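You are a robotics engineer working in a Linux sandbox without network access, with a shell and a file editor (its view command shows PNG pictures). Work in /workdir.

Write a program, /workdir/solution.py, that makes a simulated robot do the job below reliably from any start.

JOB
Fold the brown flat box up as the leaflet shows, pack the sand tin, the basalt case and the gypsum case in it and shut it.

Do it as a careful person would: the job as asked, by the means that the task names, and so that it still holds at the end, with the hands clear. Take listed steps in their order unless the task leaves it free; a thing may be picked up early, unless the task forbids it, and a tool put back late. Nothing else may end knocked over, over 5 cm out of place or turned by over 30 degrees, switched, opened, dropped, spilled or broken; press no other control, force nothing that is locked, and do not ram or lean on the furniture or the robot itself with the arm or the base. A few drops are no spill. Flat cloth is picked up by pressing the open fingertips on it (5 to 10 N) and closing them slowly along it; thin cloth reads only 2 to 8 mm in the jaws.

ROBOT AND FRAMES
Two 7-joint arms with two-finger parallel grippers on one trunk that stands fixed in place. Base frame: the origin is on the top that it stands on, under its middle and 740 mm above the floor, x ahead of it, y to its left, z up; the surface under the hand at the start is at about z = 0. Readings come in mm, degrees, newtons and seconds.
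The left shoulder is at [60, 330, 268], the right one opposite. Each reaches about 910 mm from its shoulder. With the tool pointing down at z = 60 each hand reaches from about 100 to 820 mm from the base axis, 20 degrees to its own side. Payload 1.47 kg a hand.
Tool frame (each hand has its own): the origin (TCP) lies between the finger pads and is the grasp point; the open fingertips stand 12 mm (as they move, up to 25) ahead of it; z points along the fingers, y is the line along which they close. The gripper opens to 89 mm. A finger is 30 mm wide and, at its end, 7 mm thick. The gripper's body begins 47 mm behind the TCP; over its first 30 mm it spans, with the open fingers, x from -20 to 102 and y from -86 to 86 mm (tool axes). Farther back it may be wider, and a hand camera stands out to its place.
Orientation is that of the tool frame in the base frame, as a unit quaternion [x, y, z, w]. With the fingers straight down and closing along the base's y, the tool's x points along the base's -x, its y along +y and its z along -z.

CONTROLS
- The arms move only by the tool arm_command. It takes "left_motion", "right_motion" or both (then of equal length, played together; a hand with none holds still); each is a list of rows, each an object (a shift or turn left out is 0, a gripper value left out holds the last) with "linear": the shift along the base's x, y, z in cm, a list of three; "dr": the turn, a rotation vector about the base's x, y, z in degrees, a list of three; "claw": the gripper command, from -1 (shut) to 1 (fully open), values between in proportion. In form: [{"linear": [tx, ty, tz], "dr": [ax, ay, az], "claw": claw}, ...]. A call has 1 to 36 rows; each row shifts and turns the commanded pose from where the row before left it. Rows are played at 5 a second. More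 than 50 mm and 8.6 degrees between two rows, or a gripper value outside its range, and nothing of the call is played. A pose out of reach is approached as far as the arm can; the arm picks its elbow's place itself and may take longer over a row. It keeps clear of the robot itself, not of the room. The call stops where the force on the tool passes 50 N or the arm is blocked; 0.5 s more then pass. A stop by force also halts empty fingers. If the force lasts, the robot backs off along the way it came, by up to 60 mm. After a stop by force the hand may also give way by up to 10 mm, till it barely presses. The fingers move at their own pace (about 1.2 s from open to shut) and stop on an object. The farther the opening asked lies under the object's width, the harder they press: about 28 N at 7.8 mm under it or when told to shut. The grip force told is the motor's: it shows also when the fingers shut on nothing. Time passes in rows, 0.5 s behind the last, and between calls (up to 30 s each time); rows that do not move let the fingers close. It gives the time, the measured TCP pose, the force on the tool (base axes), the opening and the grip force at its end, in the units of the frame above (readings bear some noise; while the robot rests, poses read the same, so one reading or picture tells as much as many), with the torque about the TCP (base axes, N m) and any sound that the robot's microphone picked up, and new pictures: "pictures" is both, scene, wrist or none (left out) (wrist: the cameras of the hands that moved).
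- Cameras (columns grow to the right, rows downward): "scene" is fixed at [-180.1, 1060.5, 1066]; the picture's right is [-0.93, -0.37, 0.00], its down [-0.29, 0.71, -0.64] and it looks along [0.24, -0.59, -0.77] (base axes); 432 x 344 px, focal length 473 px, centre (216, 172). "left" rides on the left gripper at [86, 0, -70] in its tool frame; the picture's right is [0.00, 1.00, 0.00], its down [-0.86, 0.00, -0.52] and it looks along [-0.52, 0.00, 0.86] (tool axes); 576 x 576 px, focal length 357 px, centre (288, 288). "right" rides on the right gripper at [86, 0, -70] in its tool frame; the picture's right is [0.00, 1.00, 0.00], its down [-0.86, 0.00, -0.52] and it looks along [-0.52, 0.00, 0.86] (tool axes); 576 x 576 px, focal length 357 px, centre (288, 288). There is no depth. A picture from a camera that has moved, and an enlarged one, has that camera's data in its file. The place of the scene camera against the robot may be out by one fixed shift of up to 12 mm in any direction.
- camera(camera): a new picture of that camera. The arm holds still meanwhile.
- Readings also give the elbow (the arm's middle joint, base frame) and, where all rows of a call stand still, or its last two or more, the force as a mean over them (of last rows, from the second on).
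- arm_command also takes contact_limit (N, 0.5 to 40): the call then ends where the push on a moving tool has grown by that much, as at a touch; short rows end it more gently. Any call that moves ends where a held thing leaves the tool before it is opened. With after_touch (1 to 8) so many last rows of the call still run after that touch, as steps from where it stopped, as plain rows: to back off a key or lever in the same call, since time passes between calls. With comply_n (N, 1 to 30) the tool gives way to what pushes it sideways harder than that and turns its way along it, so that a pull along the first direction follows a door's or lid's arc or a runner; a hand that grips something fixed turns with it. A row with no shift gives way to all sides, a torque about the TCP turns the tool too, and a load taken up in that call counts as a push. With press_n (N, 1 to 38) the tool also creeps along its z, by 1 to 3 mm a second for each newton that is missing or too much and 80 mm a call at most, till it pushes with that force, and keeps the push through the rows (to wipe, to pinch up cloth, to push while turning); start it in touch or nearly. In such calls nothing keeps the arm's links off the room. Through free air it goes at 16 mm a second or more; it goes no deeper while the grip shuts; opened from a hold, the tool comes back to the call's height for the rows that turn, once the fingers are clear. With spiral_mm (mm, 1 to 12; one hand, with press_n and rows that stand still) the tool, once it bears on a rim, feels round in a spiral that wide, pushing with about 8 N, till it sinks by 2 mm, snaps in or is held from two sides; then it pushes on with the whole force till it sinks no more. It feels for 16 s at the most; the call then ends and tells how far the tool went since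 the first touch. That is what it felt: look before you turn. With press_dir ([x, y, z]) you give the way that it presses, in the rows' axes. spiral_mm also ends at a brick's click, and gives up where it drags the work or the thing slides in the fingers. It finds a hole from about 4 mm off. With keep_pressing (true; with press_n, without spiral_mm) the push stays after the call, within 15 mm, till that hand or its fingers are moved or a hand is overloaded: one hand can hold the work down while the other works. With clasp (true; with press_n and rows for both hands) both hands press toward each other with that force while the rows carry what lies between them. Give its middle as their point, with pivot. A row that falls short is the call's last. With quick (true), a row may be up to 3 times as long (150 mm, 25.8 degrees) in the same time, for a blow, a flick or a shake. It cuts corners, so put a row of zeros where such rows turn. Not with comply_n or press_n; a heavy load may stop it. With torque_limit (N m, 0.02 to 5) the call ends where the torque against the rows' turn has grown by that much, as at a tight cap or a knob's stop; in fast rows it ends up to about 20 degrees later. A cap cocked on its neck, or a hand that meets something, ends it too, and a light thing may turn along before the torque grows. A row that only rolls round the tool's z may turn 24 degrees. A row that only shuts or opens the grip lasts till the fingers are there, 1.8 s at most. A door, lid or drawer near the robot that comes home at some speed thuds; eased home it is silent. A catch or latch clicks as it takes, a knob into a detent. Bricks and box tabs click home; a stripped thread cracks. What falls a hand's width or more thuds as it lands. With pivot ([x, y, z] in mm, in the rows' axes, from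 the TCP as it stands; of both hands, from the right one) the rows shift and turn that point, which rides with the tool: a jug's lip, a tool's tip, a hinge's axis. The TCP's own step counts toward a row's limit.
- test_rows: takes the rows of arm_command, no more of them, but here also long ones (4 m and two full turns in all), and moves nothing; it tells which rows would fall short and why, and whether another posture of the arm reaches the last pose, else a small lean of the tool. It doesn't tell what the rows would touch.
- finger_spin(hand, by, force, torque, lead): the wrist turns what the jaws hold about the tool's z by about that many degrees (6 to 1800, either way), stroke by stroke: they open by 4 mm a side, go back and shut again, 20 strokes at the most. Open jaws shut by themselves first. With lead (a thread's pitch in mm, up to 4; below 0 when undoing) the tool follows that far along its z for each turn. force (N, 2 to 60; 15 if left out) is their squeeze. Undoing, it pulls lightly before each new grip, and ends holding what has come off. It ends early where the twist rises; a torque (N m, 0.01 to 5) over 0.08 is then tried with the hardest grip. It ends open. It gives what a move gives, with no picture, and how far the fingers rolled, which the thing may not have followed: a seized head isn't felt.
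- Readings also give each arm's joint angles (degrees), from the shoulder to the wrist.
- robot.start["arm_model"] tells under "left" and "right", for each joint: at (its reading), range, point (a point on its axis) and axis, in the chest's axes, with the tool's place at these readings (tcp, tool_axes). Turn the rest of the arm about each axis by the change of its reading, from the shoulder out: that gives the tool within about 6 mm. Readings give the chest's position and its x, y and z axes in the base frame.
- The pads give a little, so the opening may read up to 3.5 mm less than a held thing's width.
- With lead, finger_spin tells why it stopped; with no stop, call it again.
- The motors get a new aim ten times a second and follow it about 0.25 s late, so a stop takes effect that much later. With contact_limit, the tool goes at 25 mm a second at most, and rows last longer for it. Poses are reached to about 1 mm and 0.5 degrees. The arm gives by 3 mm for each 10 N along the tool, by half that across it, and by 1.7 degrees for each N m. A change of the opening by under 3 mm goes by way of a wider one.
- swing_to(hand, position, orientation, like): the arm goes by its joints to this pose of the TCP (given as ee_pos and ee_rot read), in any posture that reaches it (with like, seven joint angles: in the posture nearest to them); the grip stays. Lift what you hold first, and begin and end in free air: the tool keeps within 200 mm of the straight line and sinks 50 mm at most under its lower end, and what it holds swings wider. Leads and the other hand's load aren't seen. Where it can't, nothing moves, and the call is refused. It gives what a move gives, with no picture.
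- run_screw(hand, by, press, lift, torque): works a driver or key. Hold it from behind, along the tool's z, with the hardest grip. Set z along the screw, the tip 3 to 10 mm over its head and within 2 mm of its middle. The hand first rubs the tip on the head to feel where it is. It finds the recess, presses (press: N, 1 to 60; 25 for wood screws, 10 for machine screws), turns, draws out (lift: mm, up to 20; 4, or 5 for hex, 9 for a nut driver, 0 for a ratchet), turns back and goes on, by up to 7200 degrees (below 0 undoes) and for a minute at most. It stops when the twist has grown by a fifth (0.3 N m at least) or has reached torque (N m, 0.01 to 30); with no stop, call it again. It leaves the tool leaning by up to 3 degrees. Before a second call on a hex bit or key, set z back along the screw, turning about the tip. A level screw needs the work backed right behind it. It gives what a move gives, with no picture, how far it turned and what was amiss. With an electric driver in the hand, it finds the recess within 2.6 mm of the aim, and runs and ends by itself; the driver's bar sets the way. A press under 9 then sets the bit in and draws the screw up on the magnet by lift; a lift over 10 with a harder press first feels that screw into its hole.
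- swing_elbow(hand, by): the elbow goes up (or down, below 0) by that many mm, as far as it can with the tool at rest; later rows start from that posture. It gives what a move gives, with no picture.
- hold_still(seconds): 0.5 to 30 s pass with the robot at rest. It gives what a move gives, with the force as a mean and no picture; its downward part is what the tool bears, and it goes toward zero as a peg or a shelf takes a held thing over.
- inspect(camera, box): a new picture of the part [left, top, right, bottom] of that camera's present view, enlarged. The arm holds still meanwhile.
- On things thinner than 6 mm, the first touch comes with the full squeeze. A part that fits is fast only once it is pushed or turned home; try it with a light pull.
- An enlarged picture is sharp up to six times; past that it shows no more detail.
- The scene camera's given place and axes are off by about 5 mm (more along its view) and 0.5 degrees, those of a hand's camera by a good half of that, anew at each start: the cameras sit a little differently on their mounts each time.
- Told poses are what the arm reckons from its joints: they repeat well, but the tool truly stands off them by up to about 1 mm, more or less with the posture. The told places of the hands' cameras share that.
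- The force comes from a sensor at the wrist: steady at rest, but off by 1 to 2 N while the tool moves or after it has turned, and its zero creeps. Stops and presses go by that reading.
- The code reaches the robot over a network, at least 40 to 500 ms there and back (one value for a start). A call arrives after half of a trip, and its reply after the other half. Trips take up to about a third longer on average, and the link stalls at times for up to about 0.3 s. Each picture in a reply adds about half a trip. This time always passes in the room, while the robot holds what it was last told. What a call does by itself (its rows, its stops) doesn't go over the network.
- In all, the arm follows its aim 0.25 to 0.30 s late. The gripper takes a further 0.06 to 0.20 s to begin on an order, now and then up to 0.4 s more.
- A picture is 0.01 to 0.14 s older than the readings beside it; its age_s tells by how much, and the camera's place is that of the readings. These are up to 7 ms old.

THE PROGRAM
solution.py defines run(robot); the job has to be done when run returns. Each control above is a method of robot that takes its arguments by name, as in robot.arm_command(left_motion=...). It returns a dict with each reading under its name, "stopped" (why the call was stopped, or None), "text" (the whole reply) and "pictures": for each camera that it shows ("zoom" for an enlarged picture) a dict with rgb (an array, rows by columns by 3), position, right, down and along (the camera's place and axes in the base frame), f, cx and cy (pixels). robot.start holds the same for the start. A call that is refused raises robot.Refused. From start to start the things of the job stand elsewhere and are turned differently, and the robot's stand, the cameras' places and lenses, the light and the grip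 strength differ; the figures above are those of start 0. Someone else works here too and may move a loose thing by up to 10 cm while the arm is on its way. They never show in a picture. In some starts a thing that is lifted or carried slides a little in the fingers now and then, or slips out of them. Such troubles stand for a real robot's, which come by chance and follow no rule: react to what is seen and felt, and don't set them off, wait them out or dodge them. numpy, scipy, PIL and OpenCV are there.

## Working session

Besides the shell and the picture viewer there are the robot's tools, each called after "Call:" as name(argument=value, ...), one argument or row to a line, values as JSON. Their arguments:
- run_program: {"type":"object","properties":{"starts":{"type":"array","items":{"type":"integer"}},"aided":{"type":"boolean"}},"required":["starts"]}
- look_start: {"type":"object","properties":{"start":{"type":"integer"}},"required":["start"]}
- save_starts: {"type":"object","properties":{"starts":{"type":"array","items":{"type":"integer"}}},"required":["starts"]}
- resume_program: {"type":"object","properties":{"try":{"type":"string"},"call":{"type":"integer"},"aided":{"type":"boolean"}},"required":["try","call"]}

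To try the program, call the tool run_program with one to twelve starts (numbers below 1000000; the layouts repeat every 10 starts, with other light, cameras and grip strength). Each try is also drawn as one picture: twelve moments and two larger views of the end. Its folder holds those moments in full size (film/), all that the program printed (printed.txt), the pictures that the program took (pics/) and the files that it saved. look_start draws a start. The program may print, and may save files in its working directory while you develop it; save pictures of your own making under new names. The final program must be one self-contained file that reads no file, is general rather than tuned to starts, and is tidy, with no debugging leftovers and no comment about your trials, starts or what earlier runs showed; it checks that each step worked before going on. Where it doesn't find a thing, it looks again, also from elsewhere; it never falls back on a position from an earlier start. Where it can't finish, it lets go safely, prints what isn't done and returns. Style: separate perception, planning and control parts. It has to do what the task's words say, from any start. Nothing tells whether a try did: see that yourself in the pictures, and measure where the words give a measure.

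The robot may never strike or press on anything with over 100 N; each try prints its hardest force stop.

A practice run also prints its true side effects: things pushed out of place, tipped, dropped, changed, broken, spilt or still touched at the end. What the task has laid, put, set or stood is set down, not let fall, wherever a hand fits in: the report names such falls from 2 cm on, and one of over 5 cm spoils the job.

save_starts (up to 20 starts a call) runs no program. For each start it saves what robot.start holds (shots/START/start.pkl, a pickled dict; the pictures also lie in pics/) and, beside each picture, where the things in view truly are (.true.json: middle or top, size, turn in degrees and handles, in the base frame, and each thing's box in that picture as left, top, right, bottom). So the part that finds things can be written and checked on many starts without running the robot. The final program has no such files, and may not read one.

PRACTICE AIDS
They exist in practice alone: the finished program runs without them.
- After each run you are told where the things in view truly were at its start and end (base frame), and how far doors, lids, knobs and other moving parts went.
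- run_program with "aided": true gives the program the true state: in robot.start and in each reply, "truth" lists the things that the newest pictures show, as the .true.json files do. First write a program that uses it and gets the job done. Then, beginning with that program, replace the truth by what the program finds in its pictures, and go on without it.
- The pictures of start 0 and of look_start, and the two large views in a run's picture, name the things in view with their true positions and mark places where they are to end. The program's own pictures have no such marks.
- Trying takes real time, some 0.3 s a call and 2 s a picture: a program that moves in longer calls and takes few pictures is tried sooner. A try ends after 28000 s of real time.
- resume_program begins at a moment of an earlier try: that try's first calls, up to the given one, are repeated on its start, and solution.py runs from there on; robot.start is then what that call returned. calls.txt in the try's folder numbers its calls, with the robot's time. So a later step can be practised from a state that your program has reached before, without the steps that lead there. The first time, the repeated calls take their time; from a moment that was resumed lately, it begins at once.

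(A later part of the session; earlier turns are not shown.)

```bash
cd /workdir && cat src/40_steps.py
```

```text
# ======================================================================
# Planning: the steps of the leaflet, and the ways two hands can stand for each
# ======================================================================
# Poses in this part are in the box frame.

HOVER = 105.0          # height of the TCP at which the fingertips are clear of the walls
CREASE_MOMENT = 250.0  # N mm with which a long crease resists
BACK_HINGE, FRONT_MIDDLE = 96.5, -93.0
LID_UPRIGHT = tuple({"back wall": back, "lid": lid} for back, lid in ((65, 15), (90, 0), (90, 18), (90, 35)))


@dataclass(frozen=True, eq=False)
class Peg:
    """The shut fingers as a peg that works at one crease; poses give its leading bottom edge."""
    hinge: np.ndarray
    out: np.ndarray
    heading: float

    def shifted(self, outward=0.0, upward=0.0):
        return replace(self, hinge=self.hinge + outward * self.out + upward * UP)

    def at(self, radius, z, lean=4.0, force=(0.0, 0.0)):
        axes = leaning(down(self.heading), self.out, lean)
        trailing = FINGER_HALF_WIDTH * axes[:, 0] * np.sign(axes[:, 0] @ self.out)
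        pose = tip_at(self.hinge + radius * self.out + z * UP + trailing, axes)
        return pose.pushing(force[0] * self.out + force[1] * UP)

    def on_panel(self, radius, angle, lean=4.0, overlap=0.0, inward=0.0, around=0.0):
        """Against the outside of the panel when it is folded by the angle, reaching past that spot by the overlap."""
        c, s = cos(angle), sin(angle)
        return self.at(radius * c + CARD / 2 * s - overlap * sin(lean),
                       radius * s + CARD / 2 * (1 - c) - overlap * cos(lean),
                       lean, (-inward * c - around * s, -inward * s + around * c))


def peg_for(name, along, flipped=False):
    """A peg at this panel's crease, so far along it; unless flipped, the camera is on the outside."""
    out = vec(*PANELS[name].out)
    return Peg(vec(*PANELS[name].hinge) + along * vec(abs(out[1]), abs(out[0])), out, bearing(out) + 180 * flipped)


def ear_pose(name, heading, angle, z=20.0):
    """The peg against the outside of an ear that is folded by the angle."""
    ear = PANELS[name]
    side, end = np.sign(ear.hinge[0]), ear.out[1]
    along, outside = vec(-side * sin(angle), end * cos(angle)), vec(side * cos(angle), end * sin(angle))
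    return tip_at(vec(*ear.hinge, z) + 33 * along + 17 * outside, down(heading))


def jaw_pose(heading, v, z, gap=0.0, force=(0.0, 0.0)):
    """At the middle of the front wall, with the tip of the inner finger's pad at v and z."""
    return tip_at(vec(0, v - gap / 2, z), down(heading), gap).pushing(vec(0, *force))


def flap_pose(u, heading, angle, height, gap):
    """Astride the standing flap, with the whole lid raised by the angle about the back wall's crease."""
    raised, upright = turn(vec(angle, 0)), turn(vec(-0.4 * angle, 0))
    flap = vec(0, PANELS["flap"].hinge[1] - BACK_HINGE) + upright @ vec(0, 0, height + 25)
    return Pose(vec(u, BACK_HINGE, CARD / 2) + raised @ flap, raised @ upright @ down(heading), gap)


def lid_peg(u, heading=90.0):
    """A peg at the lid's crease when the back wall stands."""
    return Peg(vec(u, BACK_HINGE, PANELS["back wall"].width), vec(0, 1), heading)


def wing_pose(side, heading, back, lid, u=89.0, force=0.0, ahead=0.0):
    """The peg against the outside of a wing, at these angles of the back wall and the lid."""
    wall, total = PANELS["back wall"].width, back + lid
    v = BACK_HINGE + wall * cos(back) + 140 * cos(total) - 18 * sin(total) - ahead
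    z = CARD / 2 + wall * sin(back) + 140 * sin(total) + 18 * cos(total)
    return Peg(vec(0, v), vec(side, 0), heading).at(u, z, force=(-force, 0))


@dataclass(frozen=True, eq=False)
class Stance:
    """One hand's part in a step: its telling poses, from the one where it hovers on."""
    poses: list
    cost: float = 0.0
    detail: object = None


@dataclass(frozen=True, eq=False)
class Step:
    name: str
    kind: str
    panel: str
    result: dict      # the crease angles that it leaves
    outcomes: list    # the angles that it may leave when it goes wrong
    pairs: list       # stances of the working and the helping hand, and a cost
    passing: tuple = ()   # angles that it passes through and that need room


def hover_then(*poses):
    return [poses[0].at_height(HOVER), *poses]


def holding_stances(spots):
    return [Stance(hover_then(tip_at(vec(u, v, CARD), down(heading))), detail=vec(u, v))
            for u, v in spots for heading in range(0, 360, 45)]


def wall_grips(spots, headings):
    return [Stance(hover_then(Pose(vec(u, v, 43), down(heading), 32)), 0.02 * min(abs(u), abs(v)))
            for u, v in spots for heading in headings]


def raising_pairs(name, alongs, holding_spots, farthest):
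    """One hand raises a flat panel, the other holds the blank down in line with it."""
    width, helpers, pairs = PANELS[name].width, holding_stances(holding_spots), []
    for along, flipped in itertools.product(alongs, (False, True)):
        peg = peg_for(name, along, flipped)
        worker = Stance(hover_then(peg.at(width + 7, 0, 1), peg.on_panel(width - 11, farthest)),
                        0.04 * abs(along - np.mean(alongs)), peg)
        for helper in helpers:
            aside = norm(np.cross(peg.out, helper.detail - peg.hinge))
            if aside <= 45:
                pairs.append((worker, helper, 0.002 * aside ** 2))
    return pairs


def sweep_of(name, angles):
    return [{name: float(angle)} for angle in angles]


def side_step(side, sign):
    name = f"{side} side"
    ears = {f"{side} front ear": -13.0, f"{side} back ear": -13.0}
    spots = grid([-sign * 35, -sign * 58], range(-60, 61, 30))
    return Step(f"raise the {name}", "raise_side", name, {name: 88.0, **ears},
                sweep_of(name, range(0, 80, 4)) + [{name: float(angle), **ears} for angle in range(60, 112, 2)],
                raising_pairs(name, (-65, -35, 0, 35, 65), spots, 150))


def ear_step(side, end):
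    name = f"{side} {end} ear"
    toward = PANELS[name].out[1]
    pegs = [peg_for(f"{side} side", 68 * toward, flipped) for flipped in (False, True)]
    workers = [Stance(hover_then(*(ear_pose(name, peg.heading, angle) for angle in (-42, 50, 170)), peg.at(22, 38, 0)),
                      detail=peg) for peg in pegs]
    helpers = holding_stances(grid([-50, 0, 50], [0, -60, -125] if toward > 0 else [0, 60, 130]))
    return Step(f"fold the {name} in", "fold_ear", name, {name: 89.0}, sweep_of(name, (-13, 0)),
                [(worker, helper, 0.04 * norm(helper.detail - vec(*PANELS[name].hinge)))
                 for worker in workers for helper in helpers])


def squaring_step(side, sign):
    name = f"{side} side"
    pegs = [peg_for(name, along, flipped) for along in (-60, 0, 60) for flipped in (False, True)]
    workers = [Stance(hover_then(peg.at(22, 38, 0), peg.at(-5, 38, 0)), detail=peg) for peg in pegs]
    helpers = holding_stances(grid([0, -sign * 50], [-55, 0, 55]))
    return Step(f"set the {name} upright", "square_side", name, {name: 89.0}, sweep_of(name, range(60, 100, 2)),
                [(worker, helper, 0.04 * abs(helper.detail[1] - worker.detail.hinge[1]))
                 for worker in workers for helper in helpers])


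def front_step():
    peg = peg_for("front wall", 0)
    workers = [Stance(hover_then(peg.at(106, 0, 1), peg.on_panel(97, 35, overlap=10), jaw_pose(-90, -66, 56),
                                 jaw_pose((heading - 90) / 2, -63, 56), jaw_pose(heading, -63, 40, 46),
                                 jaw_pose(heading, -70, 6, 30)), detail=heading) for heading in (0, -180)]
    helpers = holding_stances(grid([-30, 0, 30], [66]))
    kinks = ((0, 0), (5, 15), (15, 28), (35, 30), (56, 40), (85, 95))
    return Step("roll the front wall over and lock it", "roll_front", "front wall",
                {"front wall": 90.0, "wall top": 85.0, "inner wall": 95.0},
                [{"front wall": wall, "wall top": top, "inner wall": inner}
                 for wall in range(0, 81, 5) for top, inner in kinks],
                [(worker, helper, 0.05 * abs(helper.detail[0])) for worker in workers for helper in helpers])


def wing_step(side, sign):
    name = f"{side} wing"
    return Step(f"raise the {name}", "raise_wing", name, {name: 64.0}, sweep_of(name, range(0, 100, 4)),
                raising_pairs(name, (215, 250, 285), grid([-sign * 35, -sign * 58], range(190, 300, 30)), 118))


def flap_step():
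    return Step("raise the lid's flap", "raise_flap", "flap", {"flap": 89.0}, sweep_of("flap", range(0, 120, 4)),
                raising_pairs("flap", (-40, 0, 40), grid([-40, 0, 40], [170, 195]), 150))


def back_step():
    workers = []
    for u, heading in itertools.product((-30, 0, 30), (0, 180)):
        peg = peg_for("back wall", u)
        workers.append(Stance(hover_then(
            peg.at(248, 5, 3), *hover_then(flap_pose(u, heading, 0, 14, 30)), flap_pose(u, heading, 42, 14, 0),
            peg.on_panel(230, 25, 15, 28), peg.on_panel(230, 55, 15, 35), peg.on_panel(230, 90, 0, 40),
            lid_peg(u).on_panel(150, 125, 0)), 0.03 * abs(u), (u, heading)))
    helpers = wall_grips([(u, FRONT_MIDDLE) for u in (-60, 0, 60)], (0, 180))
    return Step("raise the back wall and the lid", "raise_back", "back wall", {"back wall": 41.0, "lid": 16.0},
                [{"back wall": back, "lid": lid} for back, lid in grid(range(0, 70, 5), range(0, 31, 6))],
                [(worker, helper, 0) for worker in workers for helper in helpers], LID_UPRIGHT)


def lid_outcomes():
    tucked = {"back wall": 90.0, "left wing": 87.0, "right wing": 87.0}
    return ([{**tucked, "lid": float(lid)} for lid in range(30, 93, 2)]
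            + [{"back wall": back, "lid": lid, "left wing": 64.0, "right wing": 64.0}
               for back, lid in grid(range(30, 91, 6), range(10, 71, 6))])


def tuck_step():
    def stances(side):
        return [Stance([wing_pose(side, heading, 41, 16, 120).moved(70 * UP), wing_pose(side, heading, 41, 16, 120)]
                       + [wing_pose(side, heading, *angles) for angles in ((41, 16), (90, 25), (90, 73))]
                       + [wing_pose(side, heading, 90, 73, 104).moved(z * UP) for z in (0, 50)],
                       3 * (side * cos(heading) < 0), heading) for heading in (0, 180)]
    return Step("lower the lid with its wings inside", "tuck_wings", "lid",
                {"back wall": 84.0, "lid": 66.0, "left wing": 87.0, "right wing": 87.0}, lid_outcomes(),
                [(worker, helper, 0) for worker in stances(1) for helper in stances(-1)], LID_UPRIGHT)


def shut_step():
    pegs = [(lid_peg(u), radius) for u in (-45, 0, 45) for radius in (90, 115)]
    workers = [Stance([peg.on_panel(radius, 165, 0).moved(55 * UP), peg.on_panel(radius, 170, 0)],
                      0.04 * abs(peg.hinge[0]) + 0.05 * (115 - radius), (peg, radius)) for peg, radius in pegs]
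    guides = [Peg(vec(u, 0), vec(0, -1), -90) for u in (-50, 0, 50)]
    helpers = [Stance([guide.at(130, 100, 12), guide.at(85, 60, 12), guide.at(130, 62, 12)],
                      0.03 * abs(guide.hinge[0]), guide) for guide in guides]
    return Step("shut the lid with its flap inside", "press_shut", "lid", {"back wall": 90.0, "lid": 90.0},
                lid_outcomes(), [(worker, helper, 0) for worker in workers for helper in helpers])


SIDES = (("left", -1), ("right", 1))
# The stages follow the leaflet; within a stage the order is free.
STAGES = (
    [side_step(*side) for side in SIDES],
    [ear_step(side, end) for side, _ in SIDES for end in ("front", "back")],
    [squaring_step(*side) for side in SIDES],
    [front_step()],
    [wing_step(*side) for side in SIDES] + [flap_step()],
    [back_step()],
    [tuck_step()],
    [shut_step()],
)
WALL_GRIPS = {"front wall": wall_grips([(u, FRONT_MIDDLE) for u in (-50, 0, 50)], (0, 180)),
              **{f"{side} side": wall_grips([(sign * 92, v) for v in (-65, -30, 0, 30, 65)], (90, -90))
                 for side, sign in SIDES}}


def walls_to_grip(angles):
    """The stances in which a hand can take the box by a wall."""
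    standing = [f"{side} side" for side, _ in SIDES if 75 < angles[f"{side} side"] < 105]
    return [grip for wall in standing + ["front wall"] * bool(front_locked(angles)) for grip in WALL_GRIPS[wall]]


def is_done(step, angles):
    angle = angles[step.panel]
    if step.kind == "raise_side":
        ears = max(angles[name] for name, panel in PANELS.items() if panel.parent == step.panel)
        return angle > (60 if ears > 45 else 84)
    return {"fold_ear": angle > 80, "square_side": not 60 < angle < 85 or front_locked(angles),
            "roll_front": front_locked(angles), "raise_wing": angle > 52, "raise_flap": angle > 78,
            "raise_back": angle + angles["lid"] > 42, "tuck_wings": wings_tucked(angles),
            "press_shut": wings_tucked(angles) and angle + angles["back wall"] > 175.5}[step.kind]


def steps_left(angles):
    return tuple(step for stage in STAGES for step in stage if not is_done(step, angles))
```

```bash
cd /workdir && cat src/45_planner.py
```

```text
# ======================================================================
# Planning: room to move, where to put things, and the ways there
# ======================================================================

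AMPLE, LEAST = 25.0, 2.0   # clearances: enough, and the least that is accepted
MOVING_COST = 15.0         # of shifting the box once, on the scale of crowding()
LONGEST_DRAG = 20          # places of a route
LATTICE = vec(12, 25, 8)   # spacing in x, y and yaw of the places that are weighed for the box
RIMS = {name: np.concatenate([outline, along_outline(outline, 30)[0]]) for name, outline in OUTLINES.items()}


def crowding(clearance):
    return np.where(clearance < LEAST, np.inf, 0.1 * np.maximum(AMPLE - clearance, 0) ** 2)


def apart(first, second):
    """The clearance between two arms, given by their balls."""
    return (distances(first, second) - BALL_RADII - BALL_RADII[:, None]).min((-1, -2))


def subdivided(knots):
    """The places (x, y, yaw) with others put in between."""
    legs = [np.linspace(a, b, int(np.ceil(max(norm((a - b)[:2]) / 12, abs(a[2] - b[2]) / 2))) + 1)[1:]
            for a, b in zip(knots, knots[1:])]
    return np.vstack([knots[0], *legs])


class Room:
    """The robot, the table, the leaflet and the wall."""

    def __init__(self, start):
        self.arms = {hand: Arm(hand, start) for hand in HANDS}
        self.table = None
        self.solids = [Solid(UP[None], np.array([LEAFLET_SIZE[2]]))]   # until it is seen, the leaflet may be anywhere
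        self.shunned = {hand: [] for hand in HANDS}                    # where an arm has been held up, as its balls
        self.feet = np.array([MAST_BALLS[0]] + [arm.column[0] for arm in self.arms.values()])

    def distance(self, points):
        return np.min([solid.distance(points) for solid in self.solids], 0)

    def shun(self, hand, pose):
        self.shunned[hand].append(self.arms[hand].balls(pose.p[None], pose.axes[None], pose.gap)[0][0])

    def arm_clearance(self, hand, p, axes, gap):
        """For poses (n): the arm's balls, and how clear it is of its joints' ends and of what stands fixed."""
        balls, spare = self.arms[hand].balls(p, axes, gap)

        def clearance(fixed):
            return (distances(balls, fixed[:, :3]) - fixed[:, 3]).min(-1) - BALL_RADII

        others = np.concatenate([MAST_BALLS, self.arms[other(hand)].column])
        spare = np.minimum(spare, clearance(others).min(1))
        spare = np.minimum(spare, clearance(self.arms[hand].column)[:, len(ARM_RADII):].min(1))
        spare = np.minimum(spare, (self.distance(balls) - BALL_RADII)[:, SHOULDER_BALLS:].min(1))
        for shunned in self.shunned[hand]:
            spare = np.minimum(spare, LEAST + 2 + 0.3 * norm(balls - shunned).max(1))
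        return balls, spare

    def stance_clearance(self, hand, poses, places):
        """The same for poses (k) in the frame of a thing at each of some places (n), taken in one go."""
        count = len(places)
        p = placed(places, np.array([pose.p for pose in poses]))
        axes = turn(np.outer(places[:, 2], UP))[:, None] @ np.array([pose.axes for pose in poses])
        balls, spare = self.arm_clearance(hand, p.reshape(-1, 3), axes.reshape(-1, 3, 3),
                                          np.tile([pose.gap for pose in poses], count))
        twist = wrap(bearing(axes[..., 0]) - bearing(p - self.arms[hand].shoulder))
        spare = np.where(np.ptp(twist, axis=1) > 180, -np.inf, spare.reshape(count, -1).min(1))
        return balls.reshape(count, len(poses), -1, 3).astype(np.float32), spare

    def screens(self, hand, poses):
        """Balls of the robot that may stand in this hand's view."""
        balls = [MAST_BALLS] + [arm.column for arm in self.arms.values()]
        for name, pose in poses.items():
            own = np.column_stack([self.arms[name].balls(pose.p[None], pose.axes[None], pose.gap)[0][0], BALL_RADII])
            balls.append(own[:len(ARM_RADII)] if name == hand else own)
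        return np.concatenate(balls)

    def panel_clearance(self, points, places):
        """Flat card slides under the robot's feet, raised card does not; none may touch the leaflet."""
        world = placed(places, points)
        spare = self.distance(world).min(1)
        if points[:, 2].max() > 2 * CARD:
            level = distances(world[..., :2], self.feet[:, :2])
            under = self.arms["left"].shoulder[2] - world[..., 2:]
            shoulders = np.hypot(np.maximum(level[..., 1:] - SHOULDER_BULGE, 0), under) - ARM_RADII[0]
            spare = np.min([spare, (level - self.feet[:, 3]).min((1, 2)) + 5, shoulders.min((1, 2))], 0)
        return spare


class Chart:
    """What the steps cost with the box at each of some places."""

    def __init__(self, room, places):
        self.room, self.places = room, places
        self.support = 30 - room.table.distance(placed(places, OUTLINES["bottom"])).max(1)
        self.panels, self.grips, self.steps = {}, {}, {}

    def box_clearance(self, angles):
        spare, frames = self.support, panel_frames(angles)
        for name, rim in RIMS.items():
            points = rim @ frames[name][0].T + frames[name][1]
            key = np.rint(points).tobytes()
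            if key not in self.panels:
                self.panels[key] = self.room.panel_clearance(points, self.places)
            spare = np.minimum(spare, self.panels[key])
        return spare

    def tolls(self, angles):
        """By what factor sliding the box costs more where it, or the hand on its wall, has little room."""
        grips = walls_to_grip(angles)
        for grip in set(grips) - self.grips.keys():
            self.grips[grip] = np.maximum(*(self.room.stance_clearance(hand, grip.poses, self.places)[1] for hand in HANDS))
        spare = np.minimum(self.box_clearance(angles), np.max([self.grips[grip] for grip in grips], 0) - 7 if grips else AMPLE)
        return 1 + 0.008 * np.maximum(AMPLE - spare, 0) ** 2 + 4 * np.maximum(5 - spare, 0)

    def hands(self, step, grudges=None):
        """For each place the least cost of the hands' stances, and the working hand and the stances for it."""
        cost, choice = np.full(len(self.places), np.inf), np.full(len(self.places), None)
        for hand in HANDS:
            workers = {worker: self.room.stance_clearance(hand, worker.poses, self.places)
                       for worker in dict.fromkeys(pair[0] for pair in step.pairs)}
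            reached = np.flatnonzero(np.max([spare for _, spare in workers.values()], 0) >= LEAST)
            for helper in dict.fromkeys(pair[1] for pair in step.pairs) if len(reached) else ():
                helper_balls, helper_spare = self.room.stance_clearance(other(hand), helper.poses, self.places[reached])
                for worker, _, extra in (pair for pair in step.pairs if pair[1] is helper):
                    balls, spare = workers[worker]
                    extra += worker.cost + helper.cost + (grudges or {}).get((hand, worker), 0)
                    spare = np.minimum(spare[reached], helper_spare)
                    hopeful = crowding(spare) + extra < cost[reached]
                    index, moments = reached[hopeful], np.arange(max(len(worker.poses), len(helper.poses)))
                    between = apart(balls[index].take(moments, 1, mode="clip"),
                                    helper_balls[hopeful].take(moments, 1, mode="clip")).min(1)
                    total = crowding(np.minimum(spare[hopeful], between)) + extra
                    better = total < cost[index]
                    cost[index[better]], choice[index[better]] = total[better], Casting(hand, worker, helper)
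        return cost, choice

    def cost(self, step, angles):
        if step not in self.steps:
            self.steps[step] = self.hands(step)[0]
        stages = [{**angles, **{name: angles[name] + share * (end - angles[name]) for name, end in step.result.items()}}
                  for share in (0.15, 0.5, 1)]
        stages += [{**angles, **passed} for passed in step.passing]
        return self.steps[step] + crowding(np.min([self.box_clearance(stage) for stage in stages], 0))


@dataclass(frozen=True)
class Casting:
    """Which hand works in a step, and how both stand."""
    hand: str
    worker: Stance
    helper: Stance


@dataclass(frozen=True)
class Leg:
    step: Step
    angles: dict     # before the step
    way: np.ndarray  # the places by which the box gets there, from its last one on


class Roadmap:
    """Places of the box, linked where it can slide from one to the next; it stands at the first."""

    def __init__(self, places):
        tree = cKDTree(places / LATTICE)
        links = tree.query_pairs(1.01, p=np.inf) | {(0, k) for k in tree.query(places[0] / LATTICE, 12)[1] if k}
        self.ends = np.array(list(links)).T
        self.lengths = norm((places[self.ends[0]] - places[self.ends[1]]) * [0.03, 0.03, 0.1]) + 1e-3

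    def cheapest(self, tolls, values):
        """For each place the least sum of a way's cost and the value at its end, and the next place on that way."""
        (a, b), count = self.ends, len(values)
        costs = self.lengths * (tolls[a] + tolls[b]) / 2
        links = np.concatenate([a, b, np.full(count, count)]), np.concatenate([b, a, np.arange(count)])
        graph = csr_matrix((np.concatenate([costs, costs, values]), links), (count + 1, count + 1))
        totals, onward = dijkstra(graph, indices=count, return_predecessors=True)
        return totals[:count], onward[:count]


def spots_to_drag(place, goal):
    """Pulled in line with its middle, the flat blank does not turn."""
    middle, way = vec(0, 80), place.local(goal.origin)
    return [replace(stance, cost=0.4 * norm(np.cross(stance.detail - middle, way)) / max(norm(way), 1)
                    + 0.03 * norm(stance.detail - middle))
            for stance in holding_stances(grid([-40, 0, 40], [0, 40, 80, 120, 160]))]


class Planner:
    """Chooses where the box stands for each step, and how it and the samples get to their places."""

    def __init__(self, room, yaw):
        self.room = room
        self.spots = grid(np.arange(120, 331, LATTICE[0]), np.arange(-400, 401, LATTICE[1]))
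        self.crosswise = 180.0 * round(yaw / 180)
        self.chart = Chart(room, np.concatenate([self.places_at(self.crosswise + k * LATTICE[2]) for k in range(-2, 3)]))
        self.tried = collections.defaultdict(list)   # the places where each step has been tried

    def places_at(self, yaw):
        places = np.column_stack([self.spots, np.full(len(self.spots), yaw)])
        walls = self.room.panel_clearance(RIMS["bottom"] + 10 * UP, places)
        return places[np.minimum(walls, Chart(self.room, places).support) > LEAST]

    def itinerary(self, box, steps):
        """The cheapest order of the steps, each with a place for the box."""
        flat = not walls_to_grip(box.angles)
        here = vec(box.place.x, box.place.y, self.crosswise + wrap(box.place.yaw - self.crosswise))
        charts = Chart(self.room, np.vstack([here] + [self.places_at(here[2])] * flat)), self.chart
        places = np.concatenate([chart.places for chart in charts])
        roadmap, known = Roadmap(places), {}

        def cost(step, angles):
            return (np.concatenate([chart.cost(step, angles) for chart in charts])
                    + sum(12 * (norm(places[:, :2] - tried.array[:2]) < 40) for tried in self.tried[step]))

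        def solve(left, angles):
            """For each place the cost of the steps that are left, whether to move, where to, and the step to do."""
            if left and left not in known:
                options = [step for step in left if any(step in stage and left[0] in stage for stage in STAGES)]
                costs = np.array([cost(step, angles) + solve(tuple(s for s in left if s is not step),
                                                             {**angles, **step.result})[0] for step in options])
                tolls = np.concatenate([chart.tolls(angles) for chart in charts])
                if flat and left == steps:   # a flat blank can be dragged but not turned
                    tolls[len(charts[0].places):] = np.inf
                moved, onward = roadmap.cheapest(tolls, costs.min(0) + MOVING_COST)
                moving = (moved < costs.min(0)) & (not wings_tucked(angles))
                known[left] = np.where(moving, moved, costs.min(0)), moving, onward, [options[k] for k in costs.argmin(0)]
            return known[left] if left else (np.zeros(len(places)),)

        if not np.isfinite(solve(steps, box.angles)[0][0]):
            raise Setback("there is no room for the hands")
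        legs, way, angles, left = [], [0], box.angles, steps
        while left:
            _, moving, onward, best = known[left]
            way = way[-1:]
            while moving[way[0]] and onward[way[-1]] < len(places):
                way.append(onward[way[-1]])
            step = best[way[-1]]
            legs.append(Leg(step, angles, places[way]))
            angles, left = {**angles, **step.result}, tuple(s for s in left if s is not step)
        return legs

    def route(self, leg):
        """Places (n, 3) along which the box slides to the leg's place, without the way's needless corners."""
        def cost(*knots):
            return Chart(self.room, subdivided(knots)).tolls(leg.angles).sum()

        kept = [leg.way[0]]
        for knot, following in zip(leg.way[1:], leg.way[2:]):
            if cost(kept[-1], knot, following) < cost(kept[-1], following) - 0.5:
                kept.append(knot)
        return subdivided(kept + [leg.way[-1]])

    def escort(self, route, stances):
        """The hand and stance that can follow the box farthest along the route, and that part of the route."""
        options = []
        for hand, stance in itertools.product(HANDS, stances):
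            spare = self.room.stance_clearance(hand, stance.poses, route)[1]
            for least in (8, LEAST):
                count = np.argmax(np.append(spare, -1) < least)
                if count > 1:
                    options.append((-least, -count, stance.cost + float(crowding(spare[:count].min())), hand, stance))
        if not options:
            raise Setback("no hand can shift the box")
        _, count, _, hand, stance = min(options, key=lambda option: option[:3])
        return hand, stance, route[:-count]

    def claimed_ground(self, legs):
        """Points of the table that the box will pass over."""
        points = [placed(np.vstack([leg.way[-1], *self.route(leg)[2:]]), folded(SURFACE, leg.angles)) for leg in legs]
        return cKDTree(np.concatenate(points).reshape(-1, 3)[:, :2])

    def free_spots(self, claimed, neighbours):
        """Goals on the table where a sample is out of the way."""
        spots = grid(range(-400, 701, 25), range(-700, 701, 25), [10])
        free = (self.room.table.distance(spots) < -60) & (claimed.query(spots[:, :2])[0] > 120)
        free &= self.room.distance(spots) > 90
        for place in neighbours:
            free &= norm(spots - place.origin) > 115
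        return np.reshape([(x, y, yaw, 0) for x, y, _ in spots[free] for yaw in range(0, 360, 45)], (-1, 4))

    def transfer(self, sample, place, goals, into_box, clutter):
        """The best hand, grasp (in the sample's frame), width and goal; goals are rows of x, y, yaw and a cost."""
        options = []
        for hand, (heading, width), lean in itertools.product(HANDS, sample.grips, (0, 10, -10, 20, -20, 28, -28)):
            grasp = grasp_pose(heading, width, lean)
            balls, spare = self.room.stance_clearance(hand, grasp_stance(grasp), place.array[None])
            fingers = balls[0, 1, -len(FINGER_BALLS):]
            beside = (clutter.query(fingers)[0] - FINGER_BALLS[:, 3]).min() + 12
            cost = crowding(min(spare[0], beside)) + 0.3 * max(60 - spare[0], 0) + 1.5 * abs(lean) + 0.6 * width
            if np.isfinite(cost) and len(goals) and (not into_box or (lean == 0 and width < 60)):
                poses = grasp_stance(grasp) + grasp_stance(grasp_pose(heading, width, 0))
                spare = self.room.stance_clearance(hand, poses, goals)[1]
                costs = (cost + goals[:, 3] + crowding(spare) + 0.3 * np.maximum(60 - spare, 0)
                         + 0.02 * norm(goals[:, :2] - place.array[:2]) + 0.01 * abs(wrap(goals[:, 2] - place.yaw)))
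                options.append((costs.min(), hand, grasp, width, Place(*goals[costs.argmin(), :3])))
        best = min(options, key=lambda option: option[0], default=(np.inf,))
        return best[1:] if np.isfinite(best[0]) else None


def free_slots(box, sample, others):
    """Goals in the box where the sample and the fingers keep clear of these points of the other samples."""
    slots = np.vstack([vec(*sample.slot), grid([-40, 0, 40], [-38, 0, 38], [0])])
    taken = (abs(box.place.local(others)[:, None, :2] - slots[:, :2]) < (39, 42)).all(2).any(0)
    return np.reshape([(*box.place.point(slot)[:2], box.place.yaw + yaw, 0.3 * norm(slot - slots[0]))
                       for slot in slots[~taken] for yaw in range(0, 360, sample.symmetry)], (-1, 4))


def grasp_pose(heading, width, lean):
    axes = leaning(down(heading), down(heading)[:, 0], lean)
    lowest = 4.5 + FINGER_HALF_WIDTH * sin(abs(lean))
    tips = vec(0, 0, SAMPLE_HEIGHT / 2) + axes[:, 2] * (SAMPLE_HEIGHT / 2 - lowest) / cos(lean)
    return tip_at(tips, axes, width).opened(min(WIDE_OPEN, width + 22))


def grasp_stance(grasp):
    return [grasp.at_height(HOVER + 25), grasp]


def viewpoints(room, box, height=380.0, swing=0.0):
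    """A pose for each hand from which its camera looks along the box from one end."""
    lengthwise = folded(OUTLINES, box.angles)[:, 1]
    middle, options = (lengthwise.min() + lengthwise.max()) / 2, {}
    for hand, end in zip(HANDS, np.sign(cos(box.place.yaw)) * np.array([1, -1])):
        ahead, outward, turned = grid(range(0, 201, 25), range(-240, 121, 40), range(-60, 61, 15)).T
        p = box.place.point([vec(0, middle + end * (130 + shift), height) for shift in outward]) + np.outer(ahead, [1, 0, 0])
        axes = down(box.place.yaw + end * (90 + swing) + turned)
        balls, spare = room.arm_clearance(hand, p, axes, WIDE_OPEN)
        cost = ahead + 0.5 * abs(outward) + abs(turned) + 20 * np.maximum(40 - spare, 0)
        best = np.argsort(cost)[:40]
        options[hand] = p[best], axes[best], balls[best], cost[best]
    left, right = options.values()
    cost = left[3][:, None] + right[3] + 20 * np.maximum(70 - apart(left[2][:, None], right[2]), 0)
    picks = np.unravel_index(cost.argmin(), cost.shape)
    return {hand: Pose(options[hand][0][k], options[hand][1][k], WIDE_OPEN) for hand, k in zip(HANDS, picks)}


def standing_by(room, hand, posture, busy):
    """A posture for the idle hand near its present one, clear of these postures of the other."""
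    arm, partner = room.arms[hand], room.arms[other(hand)]
    options = np.vstack([posture, arm.upright_postures(grid(
        np.sign(arm.shoulder[1]) * np.arange(-30, 106, 15), [280, 360, 460], [400], posture[3] + vec(0, -60, 60)))])
    balls, spare = room.arm_clearance(hand, *arm.poses(options), WIDE_OPEN)
    spare = np.minimum(spare - 15, apart(balls[:, None], partner.balls(*partner.poses(busy), WIDE_OPEN)[0]).min(1) - 45)
    return options[np.argmin(abs(options - posture).max(1) + 10 * np.maximum(AMPLE - spare, 0))]


class Router:
    """Finds swings that take the hands through free air, one at a time; costs are in seconds."""
    WANTED = 40.0   # clearance

    def __init__(self, room, clutter, gaps, laden, trails):
        self.room, self.clutter, self.gaps, self.laden, self.trails = room, clutter, gaps, laden, trails

    def clearance(self, hand, postures, partner):
        p, axes = self.room.arms[hand].poses(postures)
        balls, spare = self.room.arm_clearance(hand, p, axes, self.gaps[hand])
        things = (np.minimum(self.clutter.query(balls)[0], balls[..., 2]) - BALL_RADII).min(1)
        if hand == self.laden:
            things = np.minimum(things, self.clutter.query(p[:, None] + grid([-30, 0, 30], [-30, 0, 30], [-30]))[0].min(1))
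        return np.min([spare, np.where(things > 0, 2 * things, things), apart(balls, partner)], 0)

    def stops(self, hand, start, goal):
        """Postures where a way may bend; start and goal come first."""
        arm, ends = self.room.arms[hand], np.array([start, goal])
        p, axes = arm.poses(ends)
        raised = np.concatenate([arm.postures(p + rise * UP, axes) for rise in (0, 40, 100, 190, 290)])
        twisted = np.concatenate([np.where(np.arange(6) == 3, end, raised) for end in ends])
        low, high = np.minimum(ends.min(0), 0), np.maximum(ends.max(0), 0)
        scattered = np.random.default_rng(0).uniform((low[0] - 20, 200, 130, low[3] - 40),
                                                     (high[0] + 20, 480, 460, high[3] + 40), (70, 4))
        return np.vstack([ends, raised, twisted, arm.upright_postures(scattered), *self.trails[hand]])

    def way(self, hand, start, goal, partner_posture, budget):
        """The cost and the stops of one hand's cheapest way; its legs are checked only as they are needed."""
        partner = self.room.arms[other(hand)]
        partner = partner.balls(*partner.poses(partner_posture[None]), self.gaps[other(hand)])[0][0]
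        stops = self.stops(hand, start, goal)
        spare = self.clearance(hand, stops, partner)
        at_ends = spare[:2]

        def allowance(postures, rate):
            return (at_ends + rate * abs(postures[:, None] - [start, goal]).max(2)).min(1)

        def risk(first, last):
            postures = np.linspace(first, last, int((abs(last - first) / [2, 2, 2, 6, 3, 3]).max()) + 2)
            found = self.clearance(hand, postures, partner)
            if (found < np.minimum(allowance(postures, 0.3) - 4, 8)).any():
                return np.inf
            return 0.002 * (np.maximum(np.minimum(allowance(postures, 1), self.WANTED) - found, 0) ** 2).sum()

        stops = stops[spare >= np.minimum(allowance(stops, 0.3) - 4, 15)]
        costs = 0.9 + abs(stops[:, None] - stops).max(2) / 50
        checked, arrival = set(), 0.02 * max(self.WANTED - at_ends[1], 0) ** 2
        while at_ends[1] > -8 and len(checked) < 1500:
            totals, previous = dijkstra(costs, indices=0, return_predecessors=True)
            if not totals[1] + arrival < budget:
                break
            path = [1]
            while path[0] != 0:
                path.insert(0, previous[path[0]])
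            fresh = set(zip(path, path[1:])) - checked
            if not fresh:
                return totals[1] + arrival, stops[path[1:]]
            for a, b in fresh:
                costs[a, b] += risk(stops[a], stops[b])
            checked |= fresh
        return np.inf, []

    def swings(self, start, goal):
        """Pairs of hand and posture; if need be, one hand first makes room for the other."""
        orders = [[(hand, goal[hand]), (other(hand), goal[other(hand)])] for hand in HANDS]
        for hand in HANDS:
            aside = standing_by(self.room, hand, start[hand], np.linspace(start[other(hand)], goal[other(hand)], 6))
            orders.append([(hand, aside), (other(hand), goal[other(hand)]), (hand, goal[hand])])
        for budget in (25, 60, 400):
            best = None
            for order in orders:
                at, total, swings = dict(start), 0, []
                for hand, end in order:
                    if total < budget and abs(end - at[hand]).max() > 1.5:
                        cost, stops = self.way(hand, at[hand], end, at[other(hand)], budget - total)
                        at[hand], total, swings = end, total + cost, swings + [(hand, stop) for stop in stops]
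                if total < budget:
                    budget, best = total, swings
            if best is not None:
                return best
        raise Setback("the hands find no free way")
```

```bash
cd /workdir && cat src/50_control.py
```

```text
# ======================================================================
# Control
# ======================================================================

class Rig:
    """Plays poses on the two arms, and keeps what was last ordered and read."""

    def __init__(self, robot, room):
        self.robot, self.room, self.reading = robot, room, robot.start
        self.aims = {hand: self.pose(hand) for hand in HANDS}
        self.clicks = 0
        self.working, self.laden = HANDS[0], None
        self.trails = {hand: collections.deque(maxlen=8) for hand in HANDS}

    def pose(self, hand):
        return Pose(np.array(self.reading[f"{hand}_ee_pos"], float),
                    Rotation.from_quat(self.reading[f"{hand}_ee_rot"]).as_matrix(), self.reading[f"{hand}_finger_gap"])

    def force(self, hand):
        return np.array(self.reading[f"{hand}_force"], float)

    def joints(self, hand):
        return self.reading[f"{hand}_joint angles"]

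    def posture(self, hand):
        arm = self.room.arms[hand]
        posture, wound = arm.posture(self.pose(hand)), -arm.sign * self.joints(hand)[6]
        posture[3] = np.clip(wound + wrap(posture[3] - wound), -TURN_LIMIT, TURN_LIMIT)
        return posture

    def aim_at_readings(self, hands):
        self.aims.update({hand: self.pose(hand) for hand in hands})

    def note(self, reading):
        self.reading = reading
        self.clicks += reading["text"].count("click")
        if "left the tool" in reading["text"]:
            self.laden = None

    def wait(self, seconds):
        self.note(self.robot.hold_still(seconds=seconds))

    def rows_for(self, paths, step, swing):
        """Rows through the poses, aimed past each by as much as the arm gives under its push."""
        give = {hand: self.room.arms[hand].give(self.joints(hand)) for hand in paths}
        rows = {hand: [] for hand in paths}
        for k in range(max(map(len, paths.values()), default=0)):
            legs = {}
            for hand, path in paths.items():
                pose, last = path[min(k, len(path) - 1)], self.aims[hand]
                self.aims[hand] = pose.moved(give[hand] @ pose.push)
                legs[hand] = self.aims[hand].p - last.p, turn_between(last.axes, pose.axes), pose.gap
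            count = int(max(max(norm(shift) / step, norm(roll) / swing) for shift, roll, _ in legs.values()) - 0.02) + 1
            for hand, (shift, roll, gap) in legs.items():
                row = {"linear": (shift / count / 10).tolist(), "dr": (roll / count).tolist()}
                if gap is not None:
                    row["claw"] = float(np.clip(2 * gap / WIDE_OPEN - 1, -1, 1))
                rows[hand] += [row] * count
        return rows

    def play(self, paths, step=46.0, swing=7.8, rest=0):
        """Takes each hand through its poses, by at most so many mm and degrees a row, then rests for some rows."""
        rows = {hand: own + [{"linear": [0, 0, 0]}] * rest for hand, own in self.rows_for(paths, step, swing).items()}
        for first in range(0, max(map(len, rows.values()), default=0), 36):
            self.note(self.robot.arm_command(**{f"{hand}_motion": rows[hand][first:first + 36] for hand in rows}))
            self.check(paths)

    def check(self, hands):
        for hand in hands:
            if f"{hand} hand out of reach" in self.reading["text"]:
                self.room.shun(hand, self.pose(hand))
                raise Setback(f"the {hand} hand falls short")
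        if self.reading["stopped"]:
            raise Setback(self.reading["stopped"])

    def lower(self, hand, depth):
        """Lowers the hand by so much, or till it touches; tells by how much it stays short."""
        level, count = self.pose(hand).p[2] - depth, int(min(depth / 4, 35)) + 1
        rows = [{"linear": [0, 0, -depth / count / 10]}] * count
        self.note(self.robot.arm_command(**{f"{hand}_motion": rows}, contact_limit=6))
        self.aim_at_readings([hand])
        return self.pose(hand).p[2] - level

    def swing(self, hand, pose, joints):
        self.note(self.robot.swing_to(hand=hand, position=pose.p.tolist(), like=list(joints),
                                      orientation=Rotation.from_matrix(pose.axes).as_quat().tolist()))
        self.check([hand])

    def swing_round(self, hand, goal):
        """Goes to the posture in arcs that stay near their chords."""
        arm, start = self.room.arms[hand], self.posture(hand)
        for posture in np.linspace(start, goal, int(abs(goal[0] - start[0]) / 75) + 2)[1:]:
            try:
                self.swing(hand, arm.pose(posture), arm.joints(posture))
            except self.robot.Refused:
                self.room.shun(hand, arm.pose(posture).opened(self.pose(hand).gap))
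                raise
        self.trails[hand].append(goal)

    def straighten(self, hand):
        """Brings an elbow that has drifted aside back up, in steps so small that the hand stays in place."""
        pose, joints = self.pose(hand), self.joints(hand)
        with contextlib.suppress(self.robot.Refused):
            for like in np.linspace(joints, self.room.arms[hand].joints(self.posture(hand)), int(abs(joints[2]) / 22) + 1)[1:]:
                self.swing(hand, pose, like.tolist())

    def travel(self, goals, clutter):
        """Takes the hands through free air to their goals; going by the joints keeps the elbows up."""
        self.aim_at_readings(HANDS)
        self.play({hand: [self.pose(hand).opened(goal.gap)] for hand, goal in goals.items()
                   if goal.gap is not None and goal.gap < self.pose(hand).gap - 3})
        for hand in HANDS:
            self.straighten(hand)
        arms = self.room.arms
        router = Router(self.room, clutter, {hand: self.pose(hand).gap for hand in HANDS}, self.laden, self.trails)
        for hand, posture in router.swings({hand: self.posture(hand) for hand in HANDS},
                                           {hand: arms[hand].posture(goals[hand]) for hand in HANDS}):
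            self.swing_round(hand, posture)
        self.aim_at_readings(HANDS)
        self.play({hand: [goal.opened(None), goal] for hand, goal in goals.items()})

    def let_go(self):
        """Ends whatever the hands were doing: a sample is set down, and the fingers open and rise."""
        self.wait(0.5)
        if self.laden:
            self.lower(self.laden, max(self.pose(self.laden).p[2] - 25, 1))
        self.laden = None
        for hand in (self.working, other(self.working)):
            here = self.pose(hand)
            risen = here.at_height(max(HOVER + 25, min(here.p[2] + 50, 400))).opened(None)
            inward = (self.room.arms[hand].shoulder - here.p) * [1, 1, 0]
            self.attempt(hand, here.opened(here.gap + 14 if here.gap > 2 else None), rest=2)
            if not self.attempt(hand, risen):
                self.attempt(hand, risen.moved(50 * inward / norm(inward)).at_height(self.pose(hand).p[2] + 20))
                self.attempt(hand, self.pose(hand).at_height(risen.p[2]).opened(None))

    def attempt(self, hand, pose, rest=0):
        self.aim_at_readings([hand])
        try:
            self.play({hand: [pose]}, step=10, rest=rest)
        except (Setback, self.robot.Refused):
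            return False
        return True


class Handwork:
    """What the hands do with a thing; poses and forces are in that thing's frame."""

    def __init__(self, rig, place, hand):
        self.rig, self.place, self.hand = rig, place, hand
        rig.working = hand

    def move(self, *poses, helper=(), **pace):
        paths = {self.hand: poses, other(self.hand): helper}
        self.rig.play({hand: list(map(self.place.pose, path)) for hand, path in paths.items() if path}, **pace)

    def position(self):
        return self.place.local(self.rig.pose(self.hand).p)

    def force(self):
        return self.rig.force(self.hand) @ self.place.axes

    def gap(self):
        return self.rig.pose(self.hand).gap

    def pick_up(self, grasp, width):
        self.move(grasp.moved(55 * UP), step=20)
        if self.rig.lower(self.hand, 55) > 4:
            raise Setback("the fingers came down on something")
        self.move(grasp.opened(width - 9), rest=3)
        if abs(self.gap() - width) > 5:
            raise Setback("the fingers have no proper hold on the sample")
        self.rig.laden = self.hand
        self.move(grasp.at_height(HOVER).opened(None), step=15)

    def set_down(self, grasp, width, level):
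        if self.gap() < width - 6:
            self.rig.laden = None
            raise Setback("the sample has slipped out")
        if self.rig.lower(self.hand, self.position()[2] - grasp.p[2] - level + 0.5) > 12:
            raise Setback("the sample does not come down")
        self.rig.play({self.hand: [self.rig.pose(self.hand).opened(width + 14)]}, rest=1)
        self.rig.laden = None
        self.move(grasp.at_height(HOVER).opened(None), step=15)

    def drag(self, spot, route):
        """Pulls the flat blank along under the shut fingers, which slip on it a little."""
        self.move(spot.moved(3 * UP), step=8)
        self.move(spot.pushing(-9 * UP), step=1.5)
        shifts = [1.15 * self.place.local(vec(x, y)) for x, y, _ in route]
        self.move(*(spot.moved(shift).pushing(3.4 * (shift - last) / max(norm(shift - last), 1e-6) - 9 * UP)
                    for last, shift in zip(shifts, shifts[1:])), step=5)
        self.move(spot.moved(shifts[-1] + 2 * UP), spot.moved(shifts[-1]).at_height(HOVER), step=15)

    def grip_wall(self, grip):
        self.move(grip, step=6)
        self.move(grip.opened(0), rest=2)
        if not 1 < self.gap() < 14:
            raise Setback("the fingers have no proper hold on the wall")

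    def carry(self, grip, route):
        """Slides the box along by one of its walls."""
        self.grip_wall(grip)
        self.rig.play({self.hand: [Place(*place).pose(grip.opened(0).moved(UP)) for place in route]}, step=20, rest=1)
        self.place = Place(*route[-1])
        self.move(grip.opened(24), rest=2)
        self.move(grip.at_height(HOVER).opened(None), step=15)


class Folding(Handwork):
    """One step of the leaflet, with a working and a helping hand."""

    def __init__(self, rig, box, step, casting):
        super().__init__(rig, box.place, casting.hand)
        self.angles, self.step, self.worker, self.helper = box.angles, step, casting.worker, casting.helper

    def perform(self):
        getattr(self, self.step.kind)()

    @contextlib.contextmanager
    def held_down(self, force):
        hover, spot = self.helper.poses
        hold = spot.pushing(-force * UP)
        self.move(helper=[spot.moved(3 * UP)], step=8)
        self.move(helper=[spot.moved(-UP), hold], step=1.7)
        yield hold
        self.move(helper=[spot, hover], step=15)

    def feel_table(self, peg, radius):
        """The peg, set to the height at which it touches the table just outside the panel."""
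        self.move(peg.at(radius, 10, 1), step=10)
        self.move(peg.at(radius, 2.5, 1), step=3)
        unloaded = self.force()
        self.move(peg.at(radius, -1.4, 1), step=1.3)
        level = self.position()[2] - peg.at(radius, 2 * FINGER_HALF_WIDTH * sin(1), 1).p[2]
        if level > 1.6:
            raise Setback("the fingers came down on the card")
        return peg.shifted(upward=level if (self.force() - unloaded)[2] > 1.5 else -1.0), unloaded

    def lift_edge(self, peg, width, hold, push=20.0):
        """Presses against the panel's free edge and lifts it by friction, so that the peg gets under it."""
        peg, unloaded = self.feel_table(peg, width + 6)
        braced = hold.pushing(hold.push + push / 2 * peg.out)
        for _ in range(3):
            self.move(peg.at(width + 5, 0.7, 1), peg.on_panel(width, 0, 1), step=2.5)
            radius = width
            for _ in range(7):
                self.move(peg.on_panel(radius, 0, 1, inward=0.6 * push), helper=[braced], step=2.5)
                advance = (self.position() - peg.at(width, 0, 1).p) @ peg.out
                peg, missing = peg.shifted(outward=advance), 0.55 * push - (self.force() - unloaded) @ peg.out
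                if missing < 3:
                    break
                if advance > -0.7:   # on the edge, but too lightly
                    radius = max(radius - 0.12 * missing, width - 2.5)
            self.move(peg.on_panel(radius, 0, 1, inward=0.8 * push),
                      *(peg.on_panel(radius, angle, 1, inward=push, around=CREASE_MOMENT / width * min(1, angle / 14))
                        for angle in (0, 3, 7, 12, 18, 24, 30, 37, 44, 50)))
            lifted = norm(self.force() - unloaded) > 5
            self.move(peg.on_panel(width, 40, 1, inward=push / 4), peg.on_panel(width, 30, 1),
                      peg.on_panel(width + 4, 20, 1), peg.at(width + 5, 4, 1), helper=[hold], step=5)
            if lifted:
                return peg
        raise Setback(f"the edge of the {self.step.panel} does not come up")

    def stand_up(self, peg, width, slope):
        """Slides under a panel that lies at this slope or steeper, and pushes it upright."""
        overlaps = [slope, 65, 90], [width * sin(slope) - 4, 7, 11]
        self.move(peg.at(width + 4, 4), step=10)
        self.move(*(peg.on_panel(width, angle, overlap=np.interp(angle, *overlaps),
                                 around=CREASE_MOMENT / width * (angle > slope))
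                    for angle in (slope, 35, 50, 65, 78, 90)), step=5)

    def raise_panel(self, farthest, seconds):
        """Bends the panel well past where it is to stay, as card springs back."""
        peg, width = self.worker.detail, PANELS[self.step.panel].width
        radius = width - 11
        with self.held_down(32) as hold:
            if self.angles[self.step.panel] < 20:
                peg = self.lift_edge(peg, width, hold)
            self.stand_up(peg, width, 22)
            self.move(*(peg.on_panel(radius, angle, around=9.5) for angle in np.linspace(100, farthest, 6)), step=5)
            self.rig.wait(seconds)
            self.move(*(peg.on_panel(radius + 4, angle) for angle in np.linspace(farthest, 95, 4)),
                      peg.at(12, width), peg.at(12, 80), step=8)

    def raise_side(self):
        self.raise_panel(149, 20)

    def raise_wing(self):
        self.raise_panel(118, 0.5)   # left sprung, the wings hold the lid shut against the sides

    def raise_flap(self):
        self.raise_panel(150, 20)

    def nudge_side(self, peg):
        self.move(peg.at(22, 62, 0), step=20)
        self.move(peg.at(22, 38, 0), peg.on_panel(37, 96, 0, around=1), step=5, rest=2)
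        self.move(peg.at(12, 38, 0), peg.at(12, 80, 0), step=10)

    def square_side(self):
        with self.held_down(25):
            self.nudge_side(self.worker.detail)

    def fold_ear(self):
        ear, peg = self.step.panel, self.worker.detail
        with self.held_down(25):
            self.move(ear_pose(ear, peg.heading, -42), step=7)
            self.move(*(ear_pose(ear, peg.heading, angle) for angle in np.linspace(-15, 172, 14)), step=10, rest=1)
            self.move(*(ear_pose(ear, peg.heading, angle) for angle in np.linspace(172, 75, 6)),
                      ear_pose(ear, peg.heading, 75, 65), step=20)
            self.nudge_side(peg)

    def roll_front(self):
        heading = self.worker.detail
        with self.held_down(32) as hold:
            if self.angles["front wall"] + self.angles["inner wall"] < 20:
                self.lift_edge(Peg(vec(0, -146), vec(0, -1), -90), 50, hold, 18)
            self.stand_up(peg_for("front wall", 0), 97, 9)
            self.move(*(jaw_pose(-90, v, z, 0, force) for v, z, force in (
                (-95, 85, (3, -1)), (-84, 79, (2, -2)), (-77, 73, (2, -3)), (-70, 64, (0, -3)), (-66, 56, (0, -3)))),
                step=2.5)
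            self.move(jaw_pose(heading, -63, 56, 0, (0, -3)), swing=5)
            self.move(*(jaw_pose(heading, -63, 56, gap, (0, -3)) for gap in np.linspace(0, 46, 12)), step=2.5)
            self.move(*(jaw_pose(heading, *knot) for knot in (
                (-63, 42, 46, (-1, -4)), (-65, 27, 42, (-3, -4)), (-67, 22, 38, (-3, -3)), (-69, 18, 34, (-2, -2)),
                (-70, 14, 30, (0, -1)), (-69, 6, 30))), step=2.5)
            self.lock_inner_wall(heading)

    def lock_inner_wall(self, heading):
        """Pinches the inner wall against the outer one, then presses its tabs down into their slots."""
        def astride(v, z, gap, lean=0):
            return tip_at(vec(0, v, z), leaning(down(heading), vec(0, -1), lean), 22).opened(gap)

        self.rig.clicks = 0
        self.move(astride(-85, 6, 26), astride(-86, 6, 0), step=2, rest=3)
        for lean in (4, 8, 12):
            self.move(astride(-88, 6.5, 0, lean), step=2, swing=2, rest=2)
            self.move(astride(-90, 6.5, 0), step=2, swing=2, rest=1)
            if self.gap() < 13:
                break
        pinched = 6 < self.gap() < 13
        self.move(astride(-90, 6.5, 30), rest=2)
        self.move(astride(-90, 68, 30), step=10)
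        if not pinched:
            raise Setback("the inner wall does not go in")
        top = astride(FRONT_MIDDLE, WALL_HEIGHT + 1, 0)
        self.move(top.moved(16 * UP), rest=3)
        for force in (16, 26):
            self.move(top.pushing(-force * UP), step=2.5, rest=2)
            if self.rig.clicks >= 2:
                break
        self.move(top, top.at_height(HOVER), step=12)

    def lift_by_flap(self, u, heading):
        """Bends the back wall's crease so far that the lid stays off the table."""
        self.move(flap_pose(u, heading, 0, 14, 30).at_height(HOVER + 15))
        self.grip_wall(flap_pose(u, heading, 0, 14, 30))
        self.move(*(flap_pose(u, heading, angle, 14, 0) for angle in np.linspace(0, 42, 9)), step=10, rest=3)
        self.move(*(flap_pose(u, heading, angle, 14, 0) for angle in np.linspace(42, 8, 6)), step=12)
        self.move(flap_pose(u, heading, 8, 14, 30), rest=2)
        self.move(flap_pose(u, heading, 8, 55, 30), step=10)
        self.move(peg_for("back wall", u).at(248, 110, 3))

    def raise_back(self):
        """Gets under the lid and pushes it over with the back wall."""
        holder, grip = Handwork(self.rig, self.place, other(self.hand)), self.helper.poses[1].moved(-4 * UP)
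        holder.grip_wall(grip)
        self.rig.working = self.hand
        u, heading = self.worker.detail
        if folded({"lid": OUTLINES["lid"]}, self.angles)[:, 2].max() < 22:
            self.lift_by_flap(u, heading)
        peg = peg_for("back wall", u)
        self.move(peg.at(244, 15, 3), step=15)
        self.move(peg.at(240, 5, 3), *(peg.on_panel(230, *knot, around=1.2) for knot in (
            (5, 3, 15), (12, 8, 22), (18, 12, 26), (25, 15, 28), (35, 15, 30), (45, 15, 32), (55, 15, 35),
            (65, 12, 38), (78, 6, 40), (90, 0, 40))), step=7)
        self.move(*(lid_peg(u).on_panel(150, angle, 0, around=1.3) for angle in (100, 110, 120, 125)), step=8)
        self.rig.wait(15)
        self.move(*(lid_peg(u).on_panel(150, angle, 0) for angle in (110, 90, 75, 60)), peg.at(90, 260, 0), step=12)
        holder.move(grip.opened(24), rest=2)
        holder.move(grip.at_height(HOVER).opened(None), step=15)

    def tuck_wings(self):
        """Both hands press the wings in and lower the lid by them until they are between the sides."""
        def both(knots, step, rise=0):
            paths = [[wing_pose(side, stance.detail, *knot).moved(rise * UP) for knot in knots]
                     for side, stance in ((1, self.worker), (-1, self.helper))]
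            self.move(*paths[0], helper=paths[1], step=step)

        start = self.angles["back wall"], self.angles["lid"]
        both([(*start, 120)], 15)
        both([(*start, 89, 4), (*start, 89, 12)], 3)
        both([(*angles, 89, 12) for angles in np.linspace(start, (90, max(25, start[1])), 6)], 6)
        both([(90, lid, 89, 12, 5) for lid in np.linspace(max(25, start[1]) + 7, 73, 6)], 4)
        self.rig.wait(10)
        both([(90, 73, 100, 0, 5)], 3)
        both([(90, 73, 104, 0, 5)], 20, rise=50)

    def press_shut(self):
        """One hand presses the lid down while the other guides its flap in behind the front wall."""
        (peg, radius), guide = self.worker.detail, self.helper.detail

        def on_lid(angle, force=2.5):
            return peg.on_panel(radius, angle, 0, around=force * 115 / radius)

        unloaded = self.force()
        self.move(on_lid(150), on_lid(160), step=5)
        self.move(helper=[guide.at(120, 70, 12), guide.at(102, 60, 12)], step=6)
        self.move(on_lid(165), step=5)
        self.move(helper=[guide.at(85, 60, 12)], step=3)
        self.move(on_lid(170, 3), step=3)
        if (self.force() - unloaded)[2] > 10:
            raise Setback("the flap has caught on the front wall")
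        self.move(helper=[guide.at(130, 62, 12), guide.at(130, 100, 12)], step=20)
        self.move(*(on_lid(angle, 4) for angle in (174, 177, 180, 181)), step=3)
        self.rig.wait(15)
        self.move(on_lid(175, 0), self.worker.poses[0], step=6)
```

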